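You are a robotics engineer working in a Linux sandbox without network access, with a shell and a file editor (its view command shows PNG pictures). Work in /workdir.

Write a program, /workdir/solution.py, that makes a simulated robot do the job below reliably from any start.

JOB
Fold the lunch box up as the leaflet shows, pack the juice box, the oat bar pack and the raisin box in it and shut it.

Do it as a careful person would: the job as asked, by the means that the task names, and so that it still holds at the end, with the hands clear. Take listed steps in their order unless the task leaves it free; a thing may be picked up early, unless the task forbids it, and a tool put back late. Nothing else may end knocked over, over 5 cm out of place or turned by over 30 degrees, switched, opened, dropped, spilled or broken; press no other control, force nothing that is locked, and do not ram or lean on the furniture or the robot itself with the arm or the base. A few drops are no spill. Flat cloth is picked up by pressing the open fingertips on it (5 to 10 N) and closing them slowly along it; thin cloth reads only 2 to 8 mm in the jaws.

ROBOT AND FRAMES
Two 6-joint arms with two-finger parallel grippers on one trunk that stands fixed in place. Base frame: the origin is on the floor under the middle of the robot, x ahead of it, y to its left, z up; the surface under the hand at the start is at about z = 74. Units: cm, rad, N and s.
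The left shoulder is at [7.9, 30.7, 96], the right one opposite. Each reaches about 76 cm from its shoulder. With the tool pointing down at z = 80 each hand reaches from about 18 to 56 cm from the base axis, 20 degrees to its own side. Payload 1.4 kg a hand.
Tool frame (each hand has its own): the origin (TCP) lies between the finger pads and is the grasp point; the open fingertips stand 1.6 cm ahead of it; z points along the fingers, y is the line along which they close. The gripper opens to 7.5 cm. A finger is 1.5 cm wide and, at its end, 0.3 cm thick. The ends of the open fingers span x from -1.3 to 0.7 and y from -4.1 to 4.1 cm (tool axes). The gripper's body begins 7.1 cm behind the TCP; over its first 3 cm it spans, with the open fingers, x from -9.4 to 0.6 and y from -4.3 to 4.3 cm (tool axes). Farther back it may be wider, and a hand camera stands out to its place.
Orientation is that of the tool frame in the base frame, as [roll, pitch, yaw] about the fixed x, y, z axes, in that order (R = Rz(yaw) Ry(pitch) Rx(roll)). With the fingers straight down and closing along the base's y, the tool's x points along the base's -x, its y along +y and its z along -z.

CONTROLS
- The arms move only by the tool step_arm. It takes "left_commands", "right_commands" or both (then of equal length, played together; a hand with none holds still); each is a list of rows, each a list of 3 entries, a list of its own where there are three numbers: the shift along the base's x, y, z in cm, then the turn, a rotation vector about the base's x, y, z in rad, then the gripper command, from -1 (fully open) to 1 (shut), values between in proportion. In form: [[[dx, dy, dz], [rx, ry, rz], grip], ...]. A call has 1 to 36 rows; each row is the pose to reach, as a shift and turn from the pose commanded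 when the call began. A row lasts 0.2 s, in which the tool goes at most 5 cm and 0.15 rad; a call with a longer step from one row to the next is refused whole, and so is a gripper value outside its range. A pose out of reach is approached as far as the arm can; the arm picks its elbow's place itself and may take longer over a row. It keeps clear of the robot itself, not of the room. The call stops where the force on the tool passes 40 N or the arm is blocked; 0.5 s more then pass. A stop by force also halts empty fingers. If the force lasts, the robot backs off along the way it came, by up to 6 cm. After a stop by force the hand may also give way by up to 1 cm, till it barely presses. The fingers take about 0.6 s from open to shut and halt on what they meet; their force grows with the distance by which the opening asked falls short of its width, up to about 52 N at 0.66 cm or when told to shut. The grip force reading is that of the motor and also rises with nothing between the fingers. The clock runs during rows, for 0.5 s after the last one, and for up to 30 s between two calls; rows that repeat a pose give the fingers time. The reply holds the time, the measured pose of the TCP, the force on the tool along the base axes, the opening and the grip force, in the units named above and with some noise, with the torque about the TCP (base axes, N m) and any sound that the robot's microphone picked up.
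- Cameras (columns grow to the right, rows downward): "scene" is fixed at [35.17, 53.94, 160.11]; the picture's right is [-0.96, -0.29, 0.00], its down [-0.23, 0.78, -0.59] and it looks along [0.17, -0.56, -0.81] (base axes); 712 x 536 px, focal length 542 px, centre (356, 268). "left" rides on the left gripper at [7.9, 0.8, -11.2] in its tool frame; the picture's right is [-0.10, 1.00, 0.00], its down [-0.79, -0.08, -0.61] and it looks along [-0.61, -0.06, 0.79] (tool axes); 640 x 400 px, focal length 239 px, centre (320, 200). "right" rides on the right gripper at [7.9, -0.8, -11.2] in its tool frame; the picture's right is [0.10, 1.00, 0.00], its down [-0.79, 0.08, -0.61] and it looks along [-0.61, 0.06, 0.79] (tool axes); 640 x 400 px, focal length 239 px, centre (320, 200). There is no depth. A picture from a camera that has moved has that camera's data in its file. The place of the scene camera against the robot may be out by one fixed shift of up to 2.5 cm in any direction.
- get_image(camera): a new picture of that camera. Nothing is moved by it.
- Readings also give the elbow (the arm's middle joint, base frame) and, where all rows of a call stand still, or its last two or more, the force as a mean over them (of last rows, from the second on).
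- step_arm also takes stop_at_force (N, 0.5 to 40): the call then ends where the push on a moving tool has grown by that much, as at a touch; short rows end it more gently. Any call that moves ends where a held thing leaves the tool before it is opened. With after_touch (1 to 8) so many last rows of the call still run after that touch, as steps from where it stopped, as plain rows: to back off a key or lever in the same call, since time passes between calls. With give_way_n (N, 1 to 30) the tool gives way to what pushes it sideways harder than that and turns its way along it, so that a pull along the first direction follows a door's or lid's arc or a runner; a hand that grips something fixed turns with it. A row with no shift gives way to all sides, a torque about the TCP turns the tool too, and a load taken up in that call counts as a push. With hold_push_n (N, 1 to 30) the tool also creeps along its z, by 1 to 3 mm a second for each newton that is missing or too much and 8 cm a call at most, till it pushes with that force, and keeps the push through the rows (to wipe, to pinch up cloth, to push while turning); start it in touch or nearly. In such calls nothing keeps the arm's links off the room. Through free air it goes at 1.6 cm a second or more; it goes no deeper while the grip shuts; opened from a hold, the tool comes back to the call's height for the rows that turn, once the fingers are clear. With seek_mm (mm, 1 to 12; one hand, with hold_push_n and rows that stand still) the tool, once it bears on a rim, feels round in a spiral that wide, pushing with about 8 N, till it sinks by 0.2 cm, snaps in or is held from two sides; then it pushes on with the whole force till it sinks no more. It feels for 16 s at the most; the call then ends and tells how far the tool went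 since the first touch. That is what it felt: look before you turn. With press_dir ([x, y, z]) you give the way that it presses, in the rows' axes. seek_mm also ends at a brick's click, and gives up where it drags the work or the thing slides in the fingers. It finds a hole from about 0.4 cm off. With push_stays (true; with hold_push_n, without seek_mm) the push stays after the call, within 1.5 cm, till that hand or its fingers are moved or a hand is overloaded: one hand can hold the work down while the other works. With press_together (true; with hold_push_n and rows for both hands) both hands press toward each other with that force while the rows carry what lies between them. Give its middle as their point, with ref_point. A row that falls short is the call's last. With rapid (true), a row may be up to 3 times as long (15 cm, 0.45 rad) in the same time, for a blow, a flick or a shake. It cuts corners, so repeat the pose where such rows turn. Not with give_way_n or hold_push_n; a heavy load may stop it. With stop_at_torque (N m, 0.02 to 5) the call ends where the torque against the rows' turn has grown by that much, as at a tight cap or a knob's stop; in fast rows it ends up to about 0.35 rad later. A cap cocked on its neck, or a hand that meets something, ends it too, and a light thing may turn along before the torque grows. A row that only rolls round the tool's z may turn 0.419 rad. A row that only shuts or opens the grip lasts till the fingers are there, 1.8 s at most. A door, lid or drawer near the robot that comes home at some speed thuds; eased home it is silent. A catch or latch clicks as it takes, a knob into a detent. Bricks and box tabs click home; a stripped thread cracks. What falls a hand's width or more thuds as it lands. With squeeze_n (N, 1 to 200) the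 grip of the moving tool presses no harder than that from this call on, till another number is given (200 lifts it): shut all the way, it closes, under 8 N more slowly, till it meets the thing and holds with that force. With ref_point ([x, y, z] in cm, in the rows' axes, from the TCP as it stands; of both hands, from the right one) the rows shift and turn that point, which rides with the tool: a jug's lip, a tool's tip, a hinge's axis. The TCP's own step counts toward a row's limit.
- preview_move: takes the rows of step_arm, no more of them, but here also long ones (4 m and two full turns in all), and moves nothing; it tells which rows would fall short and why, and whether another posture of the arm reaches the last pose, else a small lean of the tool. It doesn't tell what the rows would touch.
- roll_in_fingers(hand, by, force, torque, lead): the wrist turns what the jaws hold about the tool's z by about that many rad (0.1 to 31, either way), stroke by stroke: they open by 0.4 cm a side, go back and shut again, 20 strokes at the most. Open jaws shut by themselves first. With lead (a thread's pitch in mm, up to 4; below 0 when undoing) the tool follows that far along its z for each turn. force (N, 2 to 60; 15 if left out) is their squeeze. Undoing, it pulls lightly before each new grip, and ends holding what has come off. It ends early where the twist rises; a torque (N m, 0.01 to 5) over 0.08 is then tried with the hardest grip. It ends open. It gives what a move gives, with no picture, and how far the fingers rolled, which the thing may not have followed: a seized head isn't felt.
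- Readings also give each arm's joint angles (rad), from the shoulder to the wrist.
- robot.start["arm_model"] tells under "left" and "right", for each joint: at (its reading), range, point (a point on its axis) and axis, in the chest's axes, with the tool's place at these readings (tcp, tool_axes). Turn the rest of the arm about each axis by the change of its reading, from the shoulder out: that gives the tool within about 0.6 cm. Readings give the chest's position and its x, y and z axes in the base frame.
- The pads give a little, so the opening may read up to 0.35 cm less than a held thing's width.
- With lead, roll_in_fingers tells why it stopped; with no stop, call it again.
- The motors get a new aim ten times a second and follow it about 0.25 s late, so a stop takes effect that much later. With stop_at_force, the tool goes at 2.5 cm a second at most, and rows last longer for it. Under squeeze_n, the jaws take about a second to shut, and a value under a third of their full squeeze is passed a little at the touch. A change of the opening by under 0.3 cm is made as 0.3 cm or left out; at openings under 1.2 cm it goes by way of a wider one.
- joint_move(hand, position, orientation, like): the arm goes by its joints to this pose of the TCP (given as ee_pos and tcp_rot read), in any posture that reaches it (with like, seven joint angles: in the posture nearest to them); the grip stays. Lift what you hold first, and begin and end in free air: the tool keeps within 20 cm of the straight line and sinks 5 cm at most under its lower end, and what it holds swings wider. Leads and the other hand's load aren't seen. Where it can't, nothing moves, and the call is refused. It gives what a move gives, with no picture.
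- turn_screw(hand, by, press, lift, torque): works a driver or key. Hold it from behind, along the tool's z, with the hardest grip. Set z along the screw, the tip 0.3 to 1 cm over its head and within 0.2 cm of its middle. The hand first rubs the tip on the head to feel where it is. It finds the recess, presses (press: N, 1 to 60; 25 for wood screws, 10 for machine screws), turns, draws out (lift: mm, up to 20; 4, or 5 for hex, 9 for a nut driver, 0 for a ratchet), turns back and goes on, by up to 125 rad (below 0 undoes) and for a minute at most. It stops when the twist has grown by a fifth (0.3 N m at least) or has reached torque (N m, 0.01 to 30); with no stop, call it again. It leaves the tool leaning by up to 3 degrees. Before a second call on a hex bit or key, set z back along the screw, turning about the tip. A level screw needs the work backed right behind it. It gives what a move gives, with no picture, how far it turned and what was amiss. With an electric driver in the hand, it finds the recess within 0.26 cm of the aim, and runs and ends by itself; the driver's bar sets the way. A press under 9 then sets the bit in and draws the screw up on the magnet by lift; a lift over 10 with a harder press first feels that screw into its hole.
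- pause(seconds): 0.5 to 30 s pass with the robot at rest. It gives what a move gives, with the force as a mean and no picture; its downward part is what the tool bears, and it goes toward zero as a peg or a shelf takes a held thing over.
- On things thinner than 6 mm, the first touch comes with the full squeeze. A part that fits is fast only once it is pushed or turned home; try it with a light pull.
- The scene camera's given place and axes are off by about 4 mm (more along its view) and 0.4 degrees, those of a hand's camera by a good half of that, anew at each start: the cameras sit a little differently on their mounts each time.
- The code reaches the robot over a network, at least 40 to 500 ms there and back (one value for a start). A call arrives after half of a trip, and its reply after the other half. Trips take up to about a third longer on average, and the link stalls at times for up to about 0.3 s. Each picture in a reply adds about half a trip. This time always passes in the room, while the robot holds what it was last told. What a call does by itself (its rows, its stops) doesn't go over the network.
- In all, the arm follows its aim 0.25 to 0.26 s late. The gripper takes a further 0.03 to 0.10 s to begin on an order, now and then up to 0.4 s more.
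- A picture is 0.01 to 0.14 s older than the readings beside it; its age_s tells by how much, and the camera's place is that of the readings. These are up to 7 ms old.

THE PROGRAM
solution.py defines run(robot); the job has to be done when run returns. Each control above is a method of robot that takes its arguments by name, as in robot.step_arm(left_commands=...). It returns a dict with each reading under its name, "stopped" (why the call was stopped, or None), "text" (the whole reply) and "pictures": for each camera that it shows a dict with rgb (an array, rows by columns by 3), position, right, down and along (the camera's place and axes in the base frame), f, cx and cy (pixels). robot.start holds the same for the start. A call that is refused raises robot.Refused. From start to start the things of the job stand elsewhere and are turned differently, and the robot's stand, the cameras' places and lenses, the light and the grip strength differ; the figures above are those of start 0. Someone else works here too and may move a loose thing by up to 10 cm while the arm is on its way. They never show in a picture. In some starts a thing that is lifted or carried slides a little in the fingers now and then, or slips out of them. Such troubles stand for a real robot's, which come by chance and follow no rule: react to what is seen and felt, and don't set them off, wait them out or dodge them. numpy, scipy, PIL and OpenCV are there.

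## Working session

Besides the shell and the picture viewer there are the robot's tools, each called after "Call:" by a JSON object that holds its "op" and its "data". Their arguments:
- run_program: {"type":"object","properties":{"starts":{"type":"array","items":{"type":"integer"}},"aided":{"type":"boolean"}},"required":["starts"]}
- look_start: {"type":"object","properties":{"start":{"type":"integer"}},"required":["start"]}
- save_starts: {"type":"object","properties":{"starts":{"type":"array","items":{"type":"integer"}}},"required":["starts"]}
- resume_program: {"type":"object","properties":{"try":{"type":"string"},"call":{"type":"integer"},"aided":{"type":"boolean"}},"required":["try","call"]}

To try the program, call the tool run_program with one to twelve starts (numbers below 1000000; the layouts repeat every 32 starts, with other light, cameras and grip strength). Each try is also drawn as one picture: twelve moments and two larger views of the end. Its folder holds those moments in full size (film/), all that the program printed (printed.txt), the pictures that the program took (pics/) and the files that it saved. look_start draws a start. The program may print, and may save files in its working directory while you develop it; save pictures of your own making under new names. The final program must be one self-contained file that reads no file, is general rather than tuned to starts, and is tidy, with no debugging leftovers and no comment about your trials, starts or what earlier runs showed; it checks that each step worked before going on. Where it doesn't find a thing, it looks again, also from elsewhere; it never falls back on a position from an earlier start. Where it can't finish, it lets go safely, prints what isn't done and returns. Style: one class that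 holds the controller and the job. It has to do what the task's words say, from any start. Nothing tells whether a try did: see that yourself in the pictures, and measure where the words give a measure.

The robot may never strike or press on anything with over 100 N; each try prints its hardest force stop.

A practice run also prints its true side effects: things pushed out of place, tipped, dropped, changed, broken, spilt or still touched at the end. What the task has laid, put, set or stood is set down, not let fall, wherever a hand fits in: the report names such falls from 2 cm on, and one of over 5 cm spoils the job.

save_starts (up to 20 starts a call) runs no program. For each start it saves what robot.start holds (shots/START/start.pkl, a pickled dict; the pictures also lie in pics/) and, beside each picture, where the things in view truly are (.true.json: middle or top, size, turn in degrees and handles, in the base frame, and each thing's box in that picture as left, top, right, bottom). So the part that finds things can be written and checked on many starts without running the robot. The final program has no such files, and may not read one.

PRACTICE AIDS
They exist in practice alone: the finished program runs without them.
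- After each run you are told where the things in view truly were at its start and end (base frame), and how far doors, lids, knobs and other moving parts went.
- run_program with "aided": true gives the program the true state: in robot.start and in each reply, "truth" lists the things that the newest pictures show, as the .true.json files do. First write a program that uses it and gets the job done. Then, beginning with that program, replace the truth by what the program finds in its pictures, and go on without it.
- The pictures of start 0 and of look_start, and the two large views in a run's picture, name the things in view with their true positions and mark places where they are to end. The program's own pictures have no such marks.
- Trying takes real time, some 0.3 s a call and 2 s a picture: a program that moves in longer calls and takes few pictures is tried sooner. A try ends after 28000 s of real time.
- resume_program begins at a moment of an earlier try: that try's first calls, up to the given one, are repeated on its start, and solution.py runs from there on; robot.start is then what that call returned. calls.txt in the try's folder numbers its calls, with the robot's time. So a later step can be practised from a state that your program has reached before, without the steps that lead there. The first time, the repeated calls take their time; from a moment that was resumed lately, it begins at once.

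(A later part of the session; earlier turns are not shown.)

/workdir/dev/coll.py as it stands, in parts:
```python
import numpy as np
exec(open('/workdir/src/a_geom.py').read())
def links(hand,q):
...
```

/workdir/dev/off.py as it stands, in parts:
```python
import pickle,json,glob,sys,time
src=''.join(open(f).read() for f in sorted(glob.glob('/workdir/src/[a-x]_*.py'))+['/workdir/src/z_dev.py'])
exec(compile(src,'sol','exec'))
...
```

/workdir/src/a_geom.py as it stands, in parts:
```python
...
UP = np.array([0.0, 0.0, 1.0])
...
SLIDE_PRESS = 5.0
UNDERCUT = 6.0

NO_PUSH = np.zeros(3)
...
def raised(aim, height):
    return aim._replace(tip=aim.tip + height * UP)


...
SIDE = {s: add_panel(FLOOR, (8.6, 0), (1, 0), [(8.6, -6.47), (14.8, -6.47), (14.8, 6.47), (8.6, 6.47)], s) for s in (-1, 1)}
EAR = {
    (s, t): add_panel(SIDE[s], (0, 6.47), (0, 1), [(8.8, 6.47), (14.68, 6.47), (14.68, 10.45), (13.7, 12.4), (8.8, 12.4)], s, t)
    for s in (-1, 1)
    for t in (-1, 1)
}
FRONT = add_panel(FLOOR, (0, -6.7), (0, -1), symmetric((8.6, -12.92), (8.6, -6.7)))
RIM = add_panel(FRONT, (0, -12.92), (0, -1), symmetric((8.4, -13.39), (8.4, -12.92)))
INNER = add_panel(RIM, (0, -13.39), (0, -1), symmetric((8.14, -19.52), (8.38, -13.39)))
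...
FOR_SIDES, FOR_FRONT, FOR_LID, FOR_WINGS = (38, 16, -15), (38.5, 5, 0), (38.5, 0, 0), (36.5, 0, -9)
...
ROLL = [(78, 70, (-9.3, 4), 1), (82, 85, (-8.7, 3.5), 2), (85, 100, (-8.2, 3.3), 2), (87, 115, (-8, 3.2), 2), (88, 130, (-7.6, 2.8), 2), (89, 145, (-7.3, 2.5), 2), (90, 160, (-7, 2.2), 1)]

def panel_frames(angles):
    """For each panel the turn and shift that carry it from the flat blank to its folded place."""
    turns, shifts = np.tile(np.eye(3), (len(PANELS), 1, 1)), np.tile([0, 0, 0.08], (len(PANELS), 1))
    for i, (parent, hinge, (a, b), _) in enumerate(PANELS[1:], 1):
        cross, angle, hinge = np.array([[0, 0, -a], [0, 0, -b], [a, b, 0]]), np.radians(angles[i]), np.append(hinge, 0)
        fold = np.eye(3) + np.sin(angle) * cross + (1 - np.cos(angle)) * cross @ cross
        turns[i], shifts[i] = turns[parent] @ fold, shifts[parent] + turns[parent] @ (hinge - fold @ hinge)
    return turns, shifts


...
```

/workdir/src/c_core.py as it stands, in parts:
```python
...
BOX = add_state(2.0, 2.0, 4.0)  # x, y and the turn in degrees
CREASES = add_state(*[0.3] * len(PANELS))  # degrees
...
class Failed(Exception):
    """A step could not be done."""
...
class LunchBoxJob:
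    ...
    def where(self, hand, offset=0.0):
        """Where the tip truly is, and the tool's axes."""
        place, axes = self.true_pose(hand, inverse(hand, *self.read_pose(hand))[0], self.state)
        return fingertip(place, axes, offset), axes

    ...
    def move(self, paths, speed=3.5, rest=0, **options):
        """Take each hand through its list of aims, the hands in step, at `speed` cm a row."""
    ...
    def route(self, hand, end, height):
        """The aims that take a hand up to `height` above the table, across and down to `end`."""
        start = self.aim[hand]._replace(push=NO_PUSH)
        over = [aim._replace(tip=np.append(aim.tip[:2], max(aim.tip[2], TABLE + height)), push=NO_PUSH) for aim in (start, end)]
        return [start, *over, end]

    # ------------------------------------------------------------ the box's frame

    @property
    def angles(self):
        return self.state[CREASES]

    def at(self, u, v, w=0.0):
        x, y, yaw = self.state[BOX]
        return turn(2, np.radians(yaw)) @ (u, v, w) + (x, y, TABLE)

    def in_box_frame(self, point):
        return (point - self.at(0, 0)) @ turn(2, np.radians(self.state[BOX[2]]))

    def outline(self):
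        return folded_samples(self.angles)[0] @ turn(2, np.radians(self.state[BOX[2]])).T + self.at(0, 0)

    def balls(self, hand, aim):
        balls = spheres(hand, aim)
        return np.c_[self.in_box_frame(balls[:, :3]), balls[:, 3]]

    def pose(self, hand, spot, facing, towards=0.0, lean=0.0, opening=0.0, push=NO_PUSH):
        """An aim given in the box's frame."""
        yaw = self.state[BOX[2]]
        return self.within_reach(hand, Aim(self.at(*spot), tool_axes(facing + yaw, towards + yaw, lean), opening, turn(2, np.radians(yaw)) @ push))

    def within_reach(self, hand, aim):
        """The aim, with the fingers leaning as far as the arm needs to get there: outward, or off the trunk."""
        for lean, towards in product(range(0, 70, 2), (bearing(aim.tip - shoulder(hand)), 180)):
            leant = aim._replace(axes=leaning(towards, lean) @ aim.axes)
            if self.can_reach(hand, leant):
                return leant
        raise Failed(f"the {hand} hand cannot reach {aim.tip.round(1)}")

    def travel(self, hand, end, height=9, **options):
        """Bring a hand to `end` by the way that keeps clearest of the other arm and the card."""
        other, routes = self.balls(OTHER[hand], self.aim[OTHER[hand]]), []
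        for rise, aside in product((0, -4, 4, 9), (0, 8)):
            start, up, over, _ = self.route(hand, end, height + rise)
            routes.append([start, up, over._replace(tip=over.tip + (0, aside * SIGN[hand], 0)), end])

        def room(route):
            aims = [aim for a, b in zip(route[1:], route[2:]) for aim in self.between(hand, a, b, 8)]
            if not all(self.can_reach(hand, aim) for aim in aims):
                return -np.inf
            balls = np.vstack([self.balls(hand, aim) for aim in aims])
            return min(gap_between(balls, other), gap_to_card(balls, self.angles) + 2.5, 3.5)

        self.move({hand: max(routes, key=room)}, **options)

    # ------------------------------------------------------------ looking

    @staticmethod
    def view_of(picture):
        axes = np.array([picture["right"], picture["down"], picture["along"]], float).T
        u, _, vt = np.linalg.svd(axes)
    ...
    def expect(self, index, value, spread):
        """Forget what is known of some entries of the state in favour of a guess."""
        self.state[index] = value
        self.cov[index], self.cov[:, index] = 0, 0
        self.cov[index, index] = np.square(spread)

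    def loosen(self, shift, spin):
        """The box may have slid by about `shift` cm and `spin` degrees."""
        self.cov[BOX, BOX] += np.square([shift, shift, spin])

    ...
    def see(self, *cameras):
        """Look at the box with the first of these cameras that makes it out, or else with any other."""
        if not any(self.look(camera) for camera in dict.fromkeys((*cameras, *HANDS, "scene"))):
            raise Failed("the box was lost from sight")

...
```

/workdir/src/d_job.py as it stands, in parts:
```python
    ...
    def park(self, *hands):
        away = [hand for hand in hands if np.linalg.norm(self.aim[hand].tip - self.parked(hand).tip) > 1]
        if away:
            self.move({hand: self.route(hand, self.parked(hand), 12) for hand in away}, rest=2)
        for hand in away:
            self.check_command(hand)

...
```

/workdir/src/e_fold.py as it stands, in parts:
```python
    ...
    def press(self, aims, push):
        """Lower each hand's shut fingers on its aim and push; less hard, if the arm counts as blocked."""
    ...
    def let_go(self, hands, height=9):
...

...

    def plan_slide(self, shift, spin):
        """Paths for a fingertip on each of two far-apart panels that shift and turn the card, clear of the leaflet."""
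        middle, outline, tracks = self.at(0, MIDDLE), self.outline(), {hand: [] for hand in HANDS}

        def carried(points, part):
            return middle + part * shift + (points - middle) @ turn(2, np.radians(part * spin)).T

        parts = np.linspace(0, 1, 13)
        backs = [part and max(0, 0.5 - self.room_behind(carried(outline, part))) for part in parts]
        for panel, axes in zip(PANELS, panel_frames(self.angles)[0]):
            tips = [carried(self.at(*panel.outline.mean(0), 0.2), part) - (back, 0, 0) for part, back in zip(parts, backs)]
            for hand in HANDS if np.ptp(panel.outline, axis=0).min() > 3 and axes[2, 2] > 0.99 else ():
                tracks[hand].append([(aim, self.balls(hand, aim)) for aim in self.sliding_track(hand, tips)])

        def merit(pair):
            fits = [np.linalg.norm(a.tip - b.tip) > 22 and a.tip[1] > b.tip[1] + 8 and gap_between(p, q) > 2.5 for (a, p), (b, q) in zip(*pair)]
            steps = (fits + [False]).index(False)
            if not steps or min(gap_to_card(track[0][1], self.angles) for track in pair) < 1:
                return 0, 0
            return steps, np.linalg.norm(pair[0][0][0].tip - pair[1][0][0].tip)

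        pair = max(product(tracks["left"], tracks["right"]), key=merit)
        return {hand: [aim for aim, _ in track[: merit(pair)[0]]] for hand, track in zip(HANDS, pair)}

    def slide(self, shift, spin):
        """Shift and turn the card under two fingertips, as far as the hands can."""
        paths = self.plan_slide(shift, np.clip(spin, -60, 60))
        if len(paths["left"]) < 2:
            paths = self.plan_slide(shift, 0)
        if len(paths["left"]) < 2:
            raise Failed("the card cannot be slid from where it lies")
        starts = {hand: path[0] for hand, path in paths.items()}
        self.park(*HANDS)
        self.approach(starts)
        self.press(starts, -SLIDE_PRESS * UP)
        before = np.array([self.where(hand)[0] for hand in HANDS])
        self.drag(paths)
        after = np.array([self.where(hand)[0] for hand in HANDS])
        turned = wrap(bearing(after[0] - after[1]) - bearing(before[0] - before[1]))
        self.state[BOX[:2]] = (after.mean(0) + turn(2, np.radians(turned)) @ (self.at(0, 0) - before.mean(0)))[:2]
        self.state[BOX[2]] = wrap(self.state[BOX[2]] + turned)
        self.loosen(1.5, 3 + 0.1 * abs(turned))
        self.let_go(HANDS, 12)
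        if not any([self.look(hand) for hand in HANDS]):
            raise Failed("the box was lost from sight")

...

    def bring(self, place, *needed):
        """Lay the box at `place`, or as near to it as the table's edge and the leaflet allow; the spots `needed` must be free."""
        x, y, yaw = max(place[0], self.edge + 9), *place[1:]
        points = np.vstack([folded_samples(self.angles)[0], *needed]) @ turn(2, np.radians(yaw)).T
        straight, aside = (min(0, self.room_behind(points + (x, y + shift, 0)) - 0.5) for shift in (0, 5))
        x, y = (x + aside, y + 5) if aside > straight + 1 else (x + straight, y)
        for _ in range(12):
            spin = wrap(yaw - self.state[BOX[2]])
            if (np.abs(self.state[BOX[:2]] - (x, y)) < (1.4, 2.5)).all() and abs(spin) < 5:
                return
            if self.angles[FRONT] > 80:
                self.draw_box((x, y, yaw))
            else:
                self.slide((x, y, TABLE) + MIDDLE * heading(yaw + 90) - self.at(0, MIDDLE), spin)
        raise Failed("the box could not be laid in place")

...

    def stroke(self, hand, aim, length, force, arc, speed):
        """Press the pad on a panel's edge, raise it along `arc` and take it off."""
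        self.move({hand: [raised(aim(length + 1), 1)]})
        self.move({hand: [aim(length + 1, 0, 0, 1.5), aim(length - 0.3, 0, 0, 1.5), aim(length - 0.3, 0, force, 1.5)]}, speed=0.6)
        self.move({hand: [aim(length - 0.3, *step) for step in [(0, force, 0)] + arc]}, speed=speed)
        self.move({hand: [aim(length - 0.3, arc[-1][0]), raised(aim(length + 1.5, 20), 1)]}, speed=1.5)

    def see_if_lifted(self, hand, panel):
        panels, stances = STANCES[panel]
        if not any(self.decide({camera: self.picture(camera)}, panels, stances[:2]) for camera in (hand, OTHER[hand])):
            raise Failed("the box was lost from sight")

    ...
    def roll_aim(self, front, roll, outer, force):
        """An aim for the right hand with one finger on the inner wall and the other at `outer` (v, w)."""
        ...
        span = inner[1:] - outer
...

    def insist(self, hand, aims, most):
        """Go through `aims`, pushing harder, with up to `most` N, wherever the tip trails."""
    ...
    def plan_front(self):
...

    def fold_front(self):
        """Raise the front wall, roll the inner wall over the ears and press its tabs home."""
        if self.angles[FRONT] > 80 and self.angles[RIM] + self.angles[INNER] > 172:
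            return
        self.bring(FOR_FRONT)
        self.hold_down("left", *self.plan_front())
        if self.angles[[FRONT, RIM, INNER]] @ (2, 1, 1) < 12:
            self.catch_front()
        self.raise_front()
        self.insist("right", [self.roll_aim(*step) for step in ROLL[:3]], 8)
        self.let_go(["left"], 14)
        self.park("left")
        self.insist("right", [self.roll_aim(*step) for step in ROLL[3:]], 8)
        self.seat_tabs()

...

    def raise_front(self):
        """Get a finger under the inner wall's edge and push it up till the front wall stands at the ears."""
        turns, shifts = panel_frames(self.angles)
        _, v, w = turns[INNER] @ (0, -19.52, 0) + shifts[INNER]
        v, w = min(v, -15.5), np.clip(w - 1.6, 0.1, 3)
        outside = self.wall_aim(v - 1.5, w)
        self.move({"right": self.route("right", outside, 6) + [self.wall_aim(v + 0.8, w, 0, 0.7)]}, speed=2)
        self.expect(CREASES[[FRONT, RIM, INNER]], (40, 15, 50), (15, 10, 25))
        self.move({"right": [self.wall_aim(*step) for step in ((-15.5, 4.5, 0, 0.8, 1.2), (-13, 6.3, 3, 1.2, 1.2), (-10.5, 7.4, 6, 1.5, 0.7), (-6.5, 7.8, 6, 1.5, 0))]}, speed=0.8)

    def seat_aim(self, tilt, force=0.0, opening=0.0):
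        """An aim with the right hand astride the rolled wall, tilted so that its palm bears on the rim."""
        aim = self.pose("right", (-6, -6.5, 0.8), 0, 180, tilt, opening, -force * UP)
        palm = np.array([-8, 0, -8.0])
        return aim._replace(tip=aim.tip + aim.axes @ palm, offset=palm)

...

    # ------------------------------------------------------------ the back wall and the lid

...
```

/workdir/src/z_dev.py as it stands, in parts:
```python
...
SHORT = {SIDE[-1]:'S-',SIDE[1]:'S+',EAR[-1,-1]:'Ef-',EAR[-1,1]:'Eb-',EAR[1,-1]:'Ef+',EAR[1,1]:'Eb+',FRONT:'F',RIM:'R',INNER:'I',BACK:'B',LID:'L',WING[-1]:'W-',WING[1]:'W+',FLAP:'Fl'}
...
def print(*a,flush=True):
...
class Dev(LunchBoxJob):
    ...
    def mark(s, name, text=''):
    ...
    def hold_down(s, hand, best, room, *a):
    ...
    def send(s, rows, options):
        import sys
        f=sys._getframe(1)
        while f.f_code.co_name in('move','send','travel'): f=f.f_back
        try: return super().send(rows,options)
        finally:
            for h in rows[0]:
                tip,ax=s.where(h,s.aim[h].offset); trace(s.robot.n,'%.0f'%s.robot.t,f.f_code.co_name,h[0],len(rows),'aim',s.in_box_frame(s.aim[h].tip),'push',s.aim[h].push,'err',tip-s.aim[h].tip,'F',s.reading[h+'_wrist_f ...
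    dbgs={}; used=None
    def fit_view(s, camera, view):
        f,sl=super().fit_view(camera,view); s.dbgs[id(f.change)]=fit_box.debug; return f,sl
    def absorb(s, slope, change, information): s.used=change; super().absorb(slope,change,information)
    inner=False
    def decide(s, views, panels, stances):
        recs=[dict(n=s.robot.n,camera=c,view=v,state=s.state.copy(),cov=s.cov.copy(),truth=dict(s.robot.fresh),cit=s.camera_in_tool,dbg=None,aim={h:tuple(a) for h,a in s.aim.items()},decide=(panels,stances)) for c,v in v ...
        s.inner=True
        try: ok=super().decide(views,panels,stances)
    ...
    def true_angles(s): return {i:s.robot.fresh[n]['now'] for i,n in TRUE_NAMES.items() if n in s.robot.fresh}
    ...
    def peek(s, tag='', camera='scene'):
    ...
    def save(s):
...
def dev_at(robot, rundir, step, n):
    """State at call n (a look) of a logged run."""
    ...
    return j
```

```bash
cd /workdir; cp -r src src_bak_093; python3 - <<'E'
import re
p='src/e_fold.py'; s=open(p).read()
old=s[s.index('    def stroke(self'):s.index('    def see_if_lifted')]
new='''    def stroke(self, hand, aim, length, force, arc, speed):
        """Press the pad on a panel's edge, raise it along `arc` and take it off; tells whether the edge stayed on the pad."""
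        self.move({hand: [raised(aim(length + 1), 1)]})
        self.move({hand: [aim(length + 1, 0, 0, EDGE_PRESS), aim(length - 0.3, 0, 0, EDGE_PRESS), aim(length - 0.3, 0, force, EDGE_PRESS)]}, speed=0.6)
        self.move({hand: [aim(length - 0.3, *step) for step in [(0, force, 0)] + arc]}, speed=speed)
        overshoot = (self.where(hand, self.aim[hand].offset)[0] - self.aim[hand].tip) @ (aim(0).tip - aim(1).tip)
        self.move({hand: [aim(length - 0.3, arc[-1][0]), raised(aim(length + 1.5, 20), 1)]}, speed=1.5)
        return overshoot < 0

'''
s=s.replace(old,new)
old=s[s.index('    def fold_front(self'):s.index('    def raise_front')]
new='''    @property
    def latched(self):
        return "click" in self.sounds

    def fold_front(self):
        """Raise the front wall, roll the inner wall over the ears and press its tabs home."""
        if self.latched:
            return
        if self.angles[FRONT] > 75 and self.angles[RIM] + self.angles[INNER] > 150:
            self.park("left")
            self.travel("right", raised(self.seat_aim(0, 6), 7), rest=2)
            self.move({"right": [self.seat_aim(0, 6)]}, speed=1.5)
        else:
            self.roll_front()
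        self.seat_tabs()

    def roll_front(self):
        self.bring(FOR_FRONT, slack=3 if self.angles[FRONT] > 20 else 1)
        self.hold_down("left", *self.plan_front())
        if self.angles[[FRONT, RIM, INNER]] @ (2, 1, 1) < 16:
            self.catch_front()
        self.raise_front()
        self.insist("right", [self.roll_aim(*step) for step in ROLL[:3]], 8)
        self.let_go(["left"], 14)
        self.park("left")
        self.insist("right", [self.roll_aim(*step) for step in ROLL[3:]], 6)

    def catch_front(self):
        """Lift the inner wall's edge in ever longer strokes: each leaves a gap that gives the next a better hold."""
        stroke = partial(self.stroke, "right", aim := partial(self.edge_aim, "right", INNER, 0, (0, 0, 0)), 6.13)
        self.travel("right", raised(aim(7.1), 5), rest=2)
        self.see("right")
        for force in (7, 6, 8, 7, 9):
            stroke(5, [(10, 5, 0), (20, 5.5, 0)], 0.25)
            stroke(force - 1.5, [(12, force - 1.5, 0), (26, force - 1, 0), (40, force, 0), (55, force, 0)], 0.25)
            held = stroke(force - 1, [(angle, force - 1 - max(0, angle - 45) / 12, -min(angle / 30, 1.5)) for angle in (15, 30, 45, 60, 78)], 0.4)
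            if held:
                break
        self.move({"right": [raised(aim(7.8), 6), raised(aim(14), 7)]}, speed=2, rest=2)
        self.loosen(0.4, 1)
        self.see_if_lifted("right", FRONT)
        if not held or self.angles[[FRONT, RIM, INNER]] @ (2, 1, 1) < 8:
            raise Failed("the front wall's edge could not be lifted")

'''
s=s.replace(old,new)
old=s[s.index('    def seat_aim(self'):s.index('    # ------------------------------------------------------------ the back wall and the lid')]
new='''    def seat_aim(self, force=0.0, opening=0.0):
        """An aim with the right hand astride the rolled wall, tilted so that its palm comes down on the rim."""
        aim = self.pose("right", (-6, -6.5, 2.3), 0, 180, 22, opening, -force * UP)
        palm = np.array([-8, 0, -8.0])
        return aim._replace(tip=aim.tip + aim.axes @ palm, offset=palm)

    def seat_tabs(self):
        """Pinch the walls, which brings the tabs over their slots, and press on the rim till they click."""
        self.move({"right": [self.seat_aim(0, 2.4)]}, speed=1, rest=2)
        for squeeze, force in SEATING:
            if not self.latched:
                self.move({"right": [self.seat_aim(force)]}, speed=1, rest=6, squeeze_n=squeeze)
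        self.move({"right": [self.seat_aim()]}, speed=1.5)
        self.move({"right": [self.seat_aim(0, 3), raised(self.seat_aim(0, 3), 9)]}, speed=1.5, rest=2, squeeze_n=200)
        self.loosen(0.6, 1.5)
        if not self.latched:
            raise Failed("the inner wall's tabs did not click")
        self.expect(CREASES[[FRONT, RIM, INNER, EAR[-1, -1], EAR[1, -1], *SIDE.values()]], 90, 1)
        self.see("right")

'''
s=s.replace(old,new)
s=s.replace('''    def bring(self, place, *needed):''','''    def bring(self, place, *needed, slack=1):''')
s=s.replace('''            if (np.abs(self.state[BOX[:2]] - (x, y)) < (1.4, 2.5)).all() and abs(spin) < 5:
                return
            if self.angles[FRONT] > 80:''','''            if (np.abs([*(self.state[BOX[:2]] - (x, y)), spin]) / slack < (1.4, 2.5, 5)).all():
                return
            if self.latched:''')
s=s.replace('def plan_slide(self, shift, spin):','def plan_slide(self, shift, spin, apart):').replace('np.linalg.norm(a.tip - b.tip) > 22 and','np.linalg.norm(a.tip - b.tip) > apart and')
s=s.replace('''        paths = self.plan_slide(shift, np.clip(spin, -60, 60))
        if len(paths["left"]) < 2:
            paths = self.plan_slide(shift, 0)
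        if len(paths["left"]) < 2:
            raise''','''        plans = (self.plan_slide(shift, np.clip(spin, -most, most), apart) for apart in (22, 16) for most in (60, 0))
        paths = next((paths for paths in plans if len(paths["left"]) > 1), None)
        if not paths:
            raise''')
open(p,'w').write(s)
p='src/a_geom.py'; s=open(p).read()
s=s.replace('UNDERCUT = 6.0\n','EDGE_PRESS = 3.0  # keeps a fingertip down on the table while it meets an edge\nUNDERCUT = 6.0\n')
s=s.replace('''

def panel_frames(angles):''','''
# Seating the tabs: the jaws' squeeze on the two walls and the palm's push on the rim, till they click.
SEATING = [(20, 0), (3, 15), (3, 22), (3, 28), (40, 28), (40, 12), (40, -2), (3, 20), (3, 31)]


def panel_frames(angles):''',1)
open(p,'w').write(s)
p='src/z_dev.py'; s=open(p).read()
s=s.replace("    dbgs={}; used=None","""    def stroke(s,hand,*a):
        r=super().stroke(hand,*a)
        if s.spy_strokes: s.robot.get_image(camera=hand); t=s.true_angles(); print('  stroke',a[2],a[3][-1][0],r,' '.join('%s=%.1f'%(SHORT[i],t[i]) for i in (FRONT,RIM,INNER) if i in t))
        elif not r: print('  slip',a[2],a[3][-1][0])
        return r
    spy_strokes=False
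    dbgs={}; used=None""")
open(p,'w').write(s)
E
cat > dev/h3.py <<'E'
def run(robot):
    j=dev_at(robot,'091_start28',8,211); j.spy_strokes=True
    try:
        j.catch_front(); j.raise_front()
        j.insist("right", [j.roll_aim(*step) for step in ROLL[:3]], 8)
        j.let_go(["left"], 14); j.park("left"); j.peek()
        j.insist("right", [j.roll_aim(*step) for step in ROLL[3:]], 6); j.peek(); j.mark('roll')
        j.seat_tabs()
    except Failed as e: print('Failed',e)
    j.peek(); j.save()
E
./mk h3; grep -n "sounds" src/*.py
```

```text
src/c_core.py:33:    sounds = ""
src/c_core.py:161:        self.sounds += self.reading.get("heard", "")
src/e_fold.py:336:        return "click" in self.sounds
```

Call:
{"op": "resume_program", "data": {"try": "091_start28", "call": 211, "aided": true}}

```text
start 28: the program ran to its end; ended at 785 s after 49 calls; force stops 0; side effects: none; picture: runs/094_start28/film.png
truly, at the start (base frame, cm): lunch box middle [41.7, 1.2, 74.1], turned 22.0 degrees; juice box middle [38.1, -18.2, 75.6], turned 116.0 degrees; lunch box inside top [41.7, 1.3, 74.2], turned 22.0 degrees; oat bar pack middle [26.0, -17.0, 74.9], turned -35.0 degrees; raisin box middle [53.1, -23.9, 75.0], turned 116.0 degrees; lunch box left back ear middle [27.4, 5.5, 74.1], turned to -0.0 degrees (shut 90.0, open 0.0); lunch box left side middle [30.9, -3.2, 74.1], turned to 0.0 degrees (shut 90.0, open 0.0); lunch box left lid wing middle [24.5, 15.4, 74.1], turned to 0.0 degrees (shut 90.0, open 0.0); lunch box back wall middle [38.0, 10.3, 74.1], turned to 0.0 degrees (shut 90.0, open 0.0); lunch box left front ear middle [34.4, -11.9, 74.1], turned to -0.0 degrees (shut 90.0, open 0.0); lunch box lid middle [34.5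, 19.0, 74.1], turned to -0.0 degrees (shut 90.0, open 0.0); lunch box front wall middle [45.4, -7.9, 74.1], turned to 0.0 degrees (shut 90.0, open 0.0); lunch box inner wall middle [47.9, -14.1, 74.1], turned to -0.0 degrees (shut 90.0, open 0.0); lunch box wall top middle [46.7, -11.0, 74.1], turned to -0.0 degrees (shut 90.0, open 0.0); lunch box right back ear middle [49.0, 14.3, 74.1], turned to 0.0 degrees (shut 90.0, open 0.0); lunch box lid flap middle [31.1, 27.4, 74.1], turned to -0.0 degrees (shut 90.0, open 0.0)
truly, at the end (base frame, cm): lunch box middle [38.7, 7.1, 74.1], turned -2.0 degrees; juice box middle [37.9, -29.8, 75.5], turned 89.0 degrees; lunch box inside top [38.7, 7.3, 74.2], turned -2.0 degrees; oat bar pack middle [45.1, -29.6, 74.9], turned 90.0 degrees; raisin box middle [30.1, -29.7, 75.0], turned 89.0 degrees; lunch box wall top middle [38.5, 0.6, 80.3], turned to 89.7 degrees (shut 90.0, open 0.0); lunch box left front ear middle [32.8, 0.8, 77.2], turned to 89.6 degrees (shut 90.0, open 0.0); lunch box inner wall middle [38.5, 0.9, 77.2], turned to 89.6 degrees (shut 90.0, open 0.0); lunch box front wall middle [38.5, 0.4, 77.2], turned to 89.6 degrees (shut 90.0, open 0.0); lunch box left side middle [30.0, 7.4, 77.2], turned to 89.4 degrees (shut 90.0, open 0.0); lunch box right front ear middle [44.2, 0.5, 77.2], turned to 89.6 degrees (shut 90.0, open 0.0); lunch box left back ear middle [33.2, 13.6, 77.2], turned to 93.2 degrees (shut 90.0, open 0.0); lunch box right side middle [47.3, 6.9, 77.2], turned to 89.3 degrees (shut 90.0, open 0.0); lunch box right back ear middle [44.6, 13.4, 77.2], turned to 91.9 degrees (shut 90.0, open 0.0); lunch box back wall middle [39.0, 17.0, 74.1], turned to -0.0 degrees (shut 90.0, open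 0.0); lunch box lid flap middle [39.5, 35.4, 74.1], turned to 0.0 degrees (shut 90.0, open 0.0)
truly, parts that move: lunch box left back ear turns from 90 (shut) to 0 (open) degrees: -0 at the start, -0 to 93.6 on the way, 93.2 at the end; lunch box left side turns from 90 (shut) to 0 (open) degrees: 0 at the start, 0 to 89.9 on the way, 89.4 at the end; lunch box left lid wing turns from 90 (shut) to 0 (open) degrees: 0 at the start, 0 to 0.1 on the way, 0.1 at the end; lunch box back wall turns from 90 (shut) to 0 (open) degrees: 0 at the start, 0 to 0.2 on the way, -0 at the end; lunch box left front ear turns from 90 (shut) to 0 (open) degrees: -0 at the start, -0 to 90.3 on the way, 89.6 at the end; lunch box lid turns from 90 (shut) to 0 (open) degrees: -0 at the start, -0.1 to -0 on the way, -0.1 at the end; lunch box front wall turns from 90 (shut) to 0 (open) degrees: 0 at the start, 0 to 90.4 on the way, 89.6 at the end; lunch box inner wall turns from 90 (shut) to 0 (open) degrees: -0 at the start, -0 to 104.2 on the way, 89.6 at the end
```

```bash
cd /workdir; cat runs/094_start28/log.txt; grep "insist\|seat_tabs" runs/094_start28/trace.txt | cut -c1-140
```

```text
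 look 213 r 112/170 box [38.   6.6 -2.6] (38.5 6.9 -3.0 t0) 
  stroke 5 20 True F=-0.0 R=0.7 I=0.8
  stroke 5.5 55 True F=0.0 R=3.0 I=6.4
  stroke 6 78 True F=0.1 R=6.5 I=16.6
 decide 230 True [38.   6.3 -2.4] (38.5 6.9 -3.0) F=-0(0.1) R=1(6.5) I=23(16.6)
 peek 242  (38.5 6.9 -3.0 t0) S-=89 S+=87 Ef-=90 Eb-=94 Ef+=90 Eb+=92 F=90 R=46 I=44
 peek 247  (38.4 6.2 -2.0 t0) S+=89 R=91 I=64
== roll  call 247 t 753 real 168 cpu 6
   ! 256 {'heard': 'click, click'}
 look 259 r 201/235 box [38.3  6.7 -1.4] (38.7 7.1 -2.0 t0) 
 peek 260  (38.7 7.1 -2.0 t0) I=90
233 734 insist r 3 aim [-6.  -4.4  8.9] push [ 0.   0.5 -0.8] err [-0.3 -0.4 -0.7] F [-1.0, -2.6, 0.2] w 6.97
234 735 insist r 1 aim [-6.  -4.4  8.9] push [0.3 1.  0. ] err [-0.1 -0.2 -0.5] F [0.1, -1.8, -1.5] w 6.97
235 736 insist r 1 aim [-6.  -4.4  8.9] push [0.5 1.2 0.6] err [ 0.   0.1 -0.1] F [-0.4, -1.3, -0.1] w 6.97
236 737 insist r 2 aim [-6.  -3.4  7.7] push [ 0.5  1.  -0.3] err [ 0.  -0.1  0.1] F [-0.3, -1.2, 2.3] w 6.97
237 739 insist r 2 aim [-6.  -2.9  6.5] push [ 0.4  0.4 -0.5] err [0.1 0.4 0.4] F [-1.8, -2.0, 1.2] w 6.16
238 740 insist r 1 aim [-6.  -2.9  6.5] push [ 0.3 -0.1 -1. ] err [0.1 0.4 0.3] F [-0.4, -0.9, 2.6] w 6.18
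239 741 insist r 1 aim [-6.  -2.9  6.5] push [ 0.2 -0.6 -1.4] err [0.3 0.2 0.1] F [-3.1, -1.4, 2.4] w 6.18
243 750 insist r 2 aim [-6.  -2.9  5.2] push [-0.  -0.7 -1.9] err [ 0.  -0.1 -0.2] F [-1.4, -0.9, 2.4] w 5.5
244 751 insist r 1 aim [-6.  -3.3  4.2] push [-0.1 -1.1 -1.3] err [-0.1 -0.3 -0.2] F [-0.5, -0.1, 1.9] w 4.51
245 752 insist r 1 aim [-6.  -4.   3.3] push [-0.  -1.2 -0.7] err [-0.2 -0.2  0. ] F [-2.0, -1.4, 1.8] w 3.43
246 753 insist r 1 aim [-6.  -4.9  2.7] push [ 0.2 -0.3  0.1] err [-0.1 -0.   0.1] F [-1.3, -0.6, 2.3] w 2.24
248 756 seat_tabs r 6 aim [ 4.4 -6.5  6.7] push [0. 0. 0.] err [0.  0.1 0. ] F [-0.7, 0.0, 0.7] w 2.24
249 758 seat_tabs r 7 aim [ 4.4 -6.5  6.7] push [0. 0. 0.] err [0.  0.2 0.1] F [-1.0, -0.3, 2.2] w 1.47
250 761 seat_tabs r 11 aim [ 4.4 -6.5  6.7] push [  0.   0. -15.] err [-0.   0.2 -0.2] F [-2.5, -0.3, 15.3] w 1.52
251 764 seat_tabs r 9 aim [ 4.4 -6.5  6.7] push [  0.   0. -22.] err [-0.1  0.2 -0.4] F [-3.2, -0.6, 22.3] w 1.52
252 766 seat_tabs r 8 aim [ 4.4 -6.5  6.7] push [  0.   0. -28.] err [-0.2  0.1 -0.6] F [-3.5, 0.5, 27.5] w 1.52
253 769 seat_tabs r 7 aim [ 4.4 -6.5  6.7] push [  0.   0. -28.] err [-0.2  0.1 -0.6] F [-3.6, -1.1, 25.5] w 1.41
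254 772 seat_tabs r 12 aim [ 4.4 -6.5  6.7] push [  0.   0. -12.] err [-0.1  0.2 -0.2] F [-3.2, -0.7, 13.0] w 1.32
255 775 seat_tabs r 11 aim [ 4.4 -6.5  6.7] push [0. 0. 2.] err [0.  0.  0.2] F [-0.2, -0.6, 0.3] w 0.55
256 778 seat_tabs r 14 aim [ 4.4 -6.5  6.7] push [  0.   0. -20.] err [-0.1  0.1 -0.3] F [-3.7, -0.7, 19.3] w 0.64
257 780 seat_tabs r 5 aim [ 4.4 -6.5  6.7] push [0. 0. 0.] err [0. 0. 0.] F [-5.3, -3.9, 0.6] w 0.64
258 784 seat_tabs r 10 aim [ 4.4 -6.5 15.7] push [0. 0. 0.] err [ 0.3  0.2 -0.6] F [0.6, 0.2, -0.6] w 3.04
```

```bash
cd /workdir; python3 - <<'E'
p='src/e_fold.py'; s=open(p).read()
old=s[s.index('    def seat_aim(self'):s.index('        self.loosen(0.6, 1.5)')]
new='''    def seat_aim(self, tilt, opening=0.0, force=0.0):
        """An aim with the right hand astride the rolled wall: low on it when upright, with the palm on the rim at a tilt of 22 degrees."""
        aim = self.pose("right", (-6, -6.4, 0.8 + tilt / 15), 0, 180, tilt, opening, -force * UP)
        palm = np.array([-8, 0, -8.0])
        return aim._replace(tip=aim.tip + aim.axes @ palm, offset=palm)

    def seat_tabs(self):
        """Pinch the walls hard, which drags the tabs over their slots, then lightly, and press on the rim till they click."""
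        for force in (23, 28, 32):
            self.move({"right": [self.seat_aim(2, 3.2)]}, speed=1, rest=2, squeeze_n=200)
            self.move({"right": [self.seat_aim(2)]}, rest=6)
            self.move({"right": [self.seat_aim(2)]}, rest=3, squeeze_n=3)
            self.move({"right": [self.seat_aim(22), self.seat_aim(22, 0, force)]}, speed=0.7, rest=4)
            self.move({"right": [self.seat_aim(22)]}, speed=1.5)
            if self.latched:
                break
        self.move({"right": [self.seat_aim(22, 3), raised(self.seat_aim(22, 3), 9)]}, speed=1.5, rest=2, squeeze_n=200)
'''
s=s.replace(old,new)
s=s.replace('''raised(self.seat_aim(0, 6), 7), rest=2)
            self.move({"right": [self.seat_aim(0, 6)]}, speed=1.5)''','''raised(self.seat_aim(2, 6), 9), rest=2)
            self.move({"right": [raised(self.seat_aim(2, 6), 2)]}, speed=1.5)''')
open(p,'w').write(s)
p='src/a_geom.py'; s=open(p).read()
a=s.index('\n# Seating the tabs'); b=s.index('\n\ndef panel_frames')
s=s[:a]+s[b:]
open(p,'w').write(s)
E
grep -n -B3 -A3 "^def panel_frames" src/a_geom.py | cut -c1-100; ./mk h3
```

```text
246-ROLL = [(78, 70, (-9.3, 4), 1), (82, 85, (-8.7, 3.5), 2), (85, 100, (-8.2, 3.3), 2), (87, 115, (
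247-
248-
249:def panel_frames(angles):
250-    """For each panel the turn and shift that carry it from the flat blank to its folded place."
251-    turns, shifts = np.tile(np.eye(3), (len(PANELS), 1, 1)), np.tile([0, 0, 0.08], (len(PANELS),
252-    for i, (parent, hinge, (a, b), _) in enumerate(PANELS[1:], 1):
```

Call:
{"op": "resume_program", "data": {"try": "091_start28", "call": 211, "aided": true}}

```text
start 28: the program ran to its end; ended at 773 s after 43 calls; force stops 0; side effects: none; picture: runs/095_start28/film.png
truly, at the start (base frame, cm): lunch box middle [41.7, 1.2, 74.1], turned 22.0 degrees; juice box middle [38.1, -18.2, 75.6], turned 116.0 degrees; lunch box inside top [41.7, 1.3, 74.2], turned 22.0 degrees; oat bar pack middle [26.0, -17.0, 74.9], turned -35.0 degrees; raisin box middle [53.1, -23.9, 75.0], turned 116.0 degrees; lunch box left back ear middle [27.4, 5.5, 74.1], turned to -0.0 degrees (shut 90.0, open 0.0); lunch box left side middle [30.9, -3.2, 74.1], turned to 0.0 degrees (shut 90.0, open 0.0); lunch box left lid wing middle [24.5, 15.4, 74.1], turned to 0.0 degrees (shut 90.0, open 0.0); lunch box back wall middle [38.0, 10.3, 74.1], turned to 0.0 degrees (shut 90.0, open 0.0); lunch box left front ear middle [34.4, -11.9, 74.1], turned to -0.0 degrees (shut 90.0, open 0.0); lunch box lid middle [34.5, 19.0, 74.1], turned to -0.0 degrees (shut 90.0, open 0.0); lunch box front wall middle [45.4, -7.9, 74.1], turned to 0.0 degrees (shut 90.0, open 0.0); lunch box inner wall middle [47.9, -14.1, 74.1], turned to -0.0 degrees (shut 90.0, open 0.0); lunch box wall top middle [46.7, -11.0, 74.1], turned to -0.0 degrees (shut 90.0, open 0.0); lunch box right back ear middle [49.0, 14.3, 74.1], turned to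 0.0 degrees (shut 90.0, open 0.0); lunch box lid flap middle [31.1, 27.4, 74.1], turned to -0.0 degrees (shut 90.0, open 0.0)
truly, at the end (base frame, cm): lunch box middle [39.1, 7.1, 74.1], turned -1.0 degrees; juice box middle [37.9, -29.8, 75.5], turned 89.0 degrees; lunch box inside top [39.1, 7.3, 74.2], turned -1.0 degrees; oat bar pack middle [45.1, -29.6, 74.9], turned 90.0 degrees; raisin box middle [30.1, -29.7, 75.0], turned 89.0 degrees; lunch box wall top middle [39.0, 0.6, 80.3], turned to 89.8 degrees (shut 90.0, open 0.0); lunch box left front ear middle [33.3, 0.8, 77.2], turned to 89.6 degrees (shut 90.0, open 0.0); lunch box inner wall middle [39.0, 0.9, 77.2], turned to 89.6 degrees (shut 90.0, open 0.0); lunch box front wall middle [39.0, 0.4, 77.2], turned to 89.6 degrees (shut 90.0, open 0.0); lunch box left side middle [30.5, 7.3, 77.2], turned to 89.9 degrees (shut 90.0, open 0.0); lunch box right front ear middle [44.7, 0.5, 77.2], turned to 89.6 degrees (shut 90.0, open 0.0); lunch box left back ear middle [33.6, 13.6, 77.2], turned to 93.0 degrees (shut 90.0, open 0.0); lunch box right side middle [47.8, 6.9, 77.2], turned to 89.7 degrees (shut 90.0, open 0.0); lunch box right back ear middle [45.0, 13.4, 77.2], turned to 91.8 degrees (shut 90.0, open 0.0); lunch box back wall middle [39.4, 17.0, 74.1], turned to -0.2 degrees (shut 90.0, open 0.0); lunch box left lid wing middle [29.0, 27.0, 74.1], turned to 0.1 degrees (shut 90.0, open 0.0)
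truly, parts that move: lunch box left back ear turns from 90 (shut) to 0 (open) degrees: -0 at the start, -0 to 93.6 on the way, 93 at the end; lunch box left side turns from 90 (shut) to 0 (open) degrees: 0 at the start, 0 to 89.9 on the way, 89.9 at the end; lunch box left lid wing turns from 90 (shut) to 0 (open) degrees: 0 at the start, 0 to 0.1 on the way, 0.1 at the end; lunch box back wall turns from 90 (shut) to 0 (open) degrees: 0 at the start, -0.4 to 1.3 on the way, -0.2 at the end; lunch box left front ear turns from 90 (shut) to 0 (open) degrees: -0 at the start, -0 to 90.3 on the way, 89.6 at the end; lunch box lid turns from 90 (shut) to 0 (open) degrees: -0 at the start, -0.1 to -0 on the way, -0.1 at the end; lunch box front wall turns from 90 (shut) to 0 (open) degrees: 0 at the start, 0 to 90.4 on the way, 89.6 at the end; lunch box inner wall turns from 90 (shut) to 0 (open) degrees: -0 at the start, -0 to 99.6 on the way, 89.6 at the end
```

```bash
cd /workdir; cat runs/095_start28/log.txt; grep "seat_tabs" runs/095_start28/trace.txt | cut -c1-140
```

```text
 look 213 r 107/170 box [38.   6.6 -2.6] (38.5 6.9 -3.0 t0) 
  stroke 5 20 True F=-0.0 R=0.6 I=0.7
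  stroke 5.5 55 True F=0.0 R=3.3 I=6.1
  stroke 6 78 True F=0.0 R=7.1 I=16.2
 decide 230 True [38.   6.3 -2.3] (38.5 6.9 -3.0) F=-0(0.0) R=1(7.1) I=23(16.1)
 peek 241  (38.5 6.9 -3.0 t0) S-=89 S+=87 Ef-=90 Eb-=94 Ef+=91 Eb+=92 F=90 R=45 I=40
 peek 246  (38.4 6.3 -2.0 t0) S+=90 R=94 I=63
== roll  call 246 t 754 real 160 cpu 6
   ! 250 {'heard': 'click, click'}
 look 253 r 207/240 box [38.7  6.6 -1.2] (39.1 7.1 -1.0 t0) 
 peek 254  (39.1 7.1 -1.0 t0) R=90 I=90
247 756 seat_tabs r 5 aim [ 2.3 -6.4  8.6] push [0. 0. 0.] err [-0.1  0.3 -0. ] F [-2.8, -3.3, 1.6] w 3.21
248 760 seat_tabs r 8 aim [ 2.3 -6.4  8.6] push [0. 0. 0.] err [-0.1  0.3  0. ] F [0.0, -0.5, 1.8] w 0.55
249 761 seat_tabs r 4 aim [ 2.3 -6.4  8.6] push [0. 0. 0.] err [-0.1  0.3  0. ] F [-1.5, -1.9, 1.6] w 0.64
250 766 seat_tabs r 18 aim [ 4.4 -6.4  6.7] push [  0.   0. -23.] err [-0.1  0.3 -0.2] F [-4.5, -1.1, 23.2] w 0.64
251 768 seat_tabs r 6 aim [ 4.4 -6.4  6.7] push [0. 0. 0.] err [0.1 0.3 0.3] F [-4.0, -2.6, 2.9] w 0.64
252 771 seat_tabs r 10 aim [ 4.4 -6.4 15.7] push [0. 0. 0.] err [ 0.4  0.4 -0.5] F [0.1, 0.7, 0.1] w 3.04
```

```bash
cd /workdir
cat dev/all.py; ./mk all
```

```text
def run(robot):
    j=Dev(robot)
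    try: j.run()
    except Exception:
        import traceback; print(traceback.format_exc()); raise
    finally: j.save()
```

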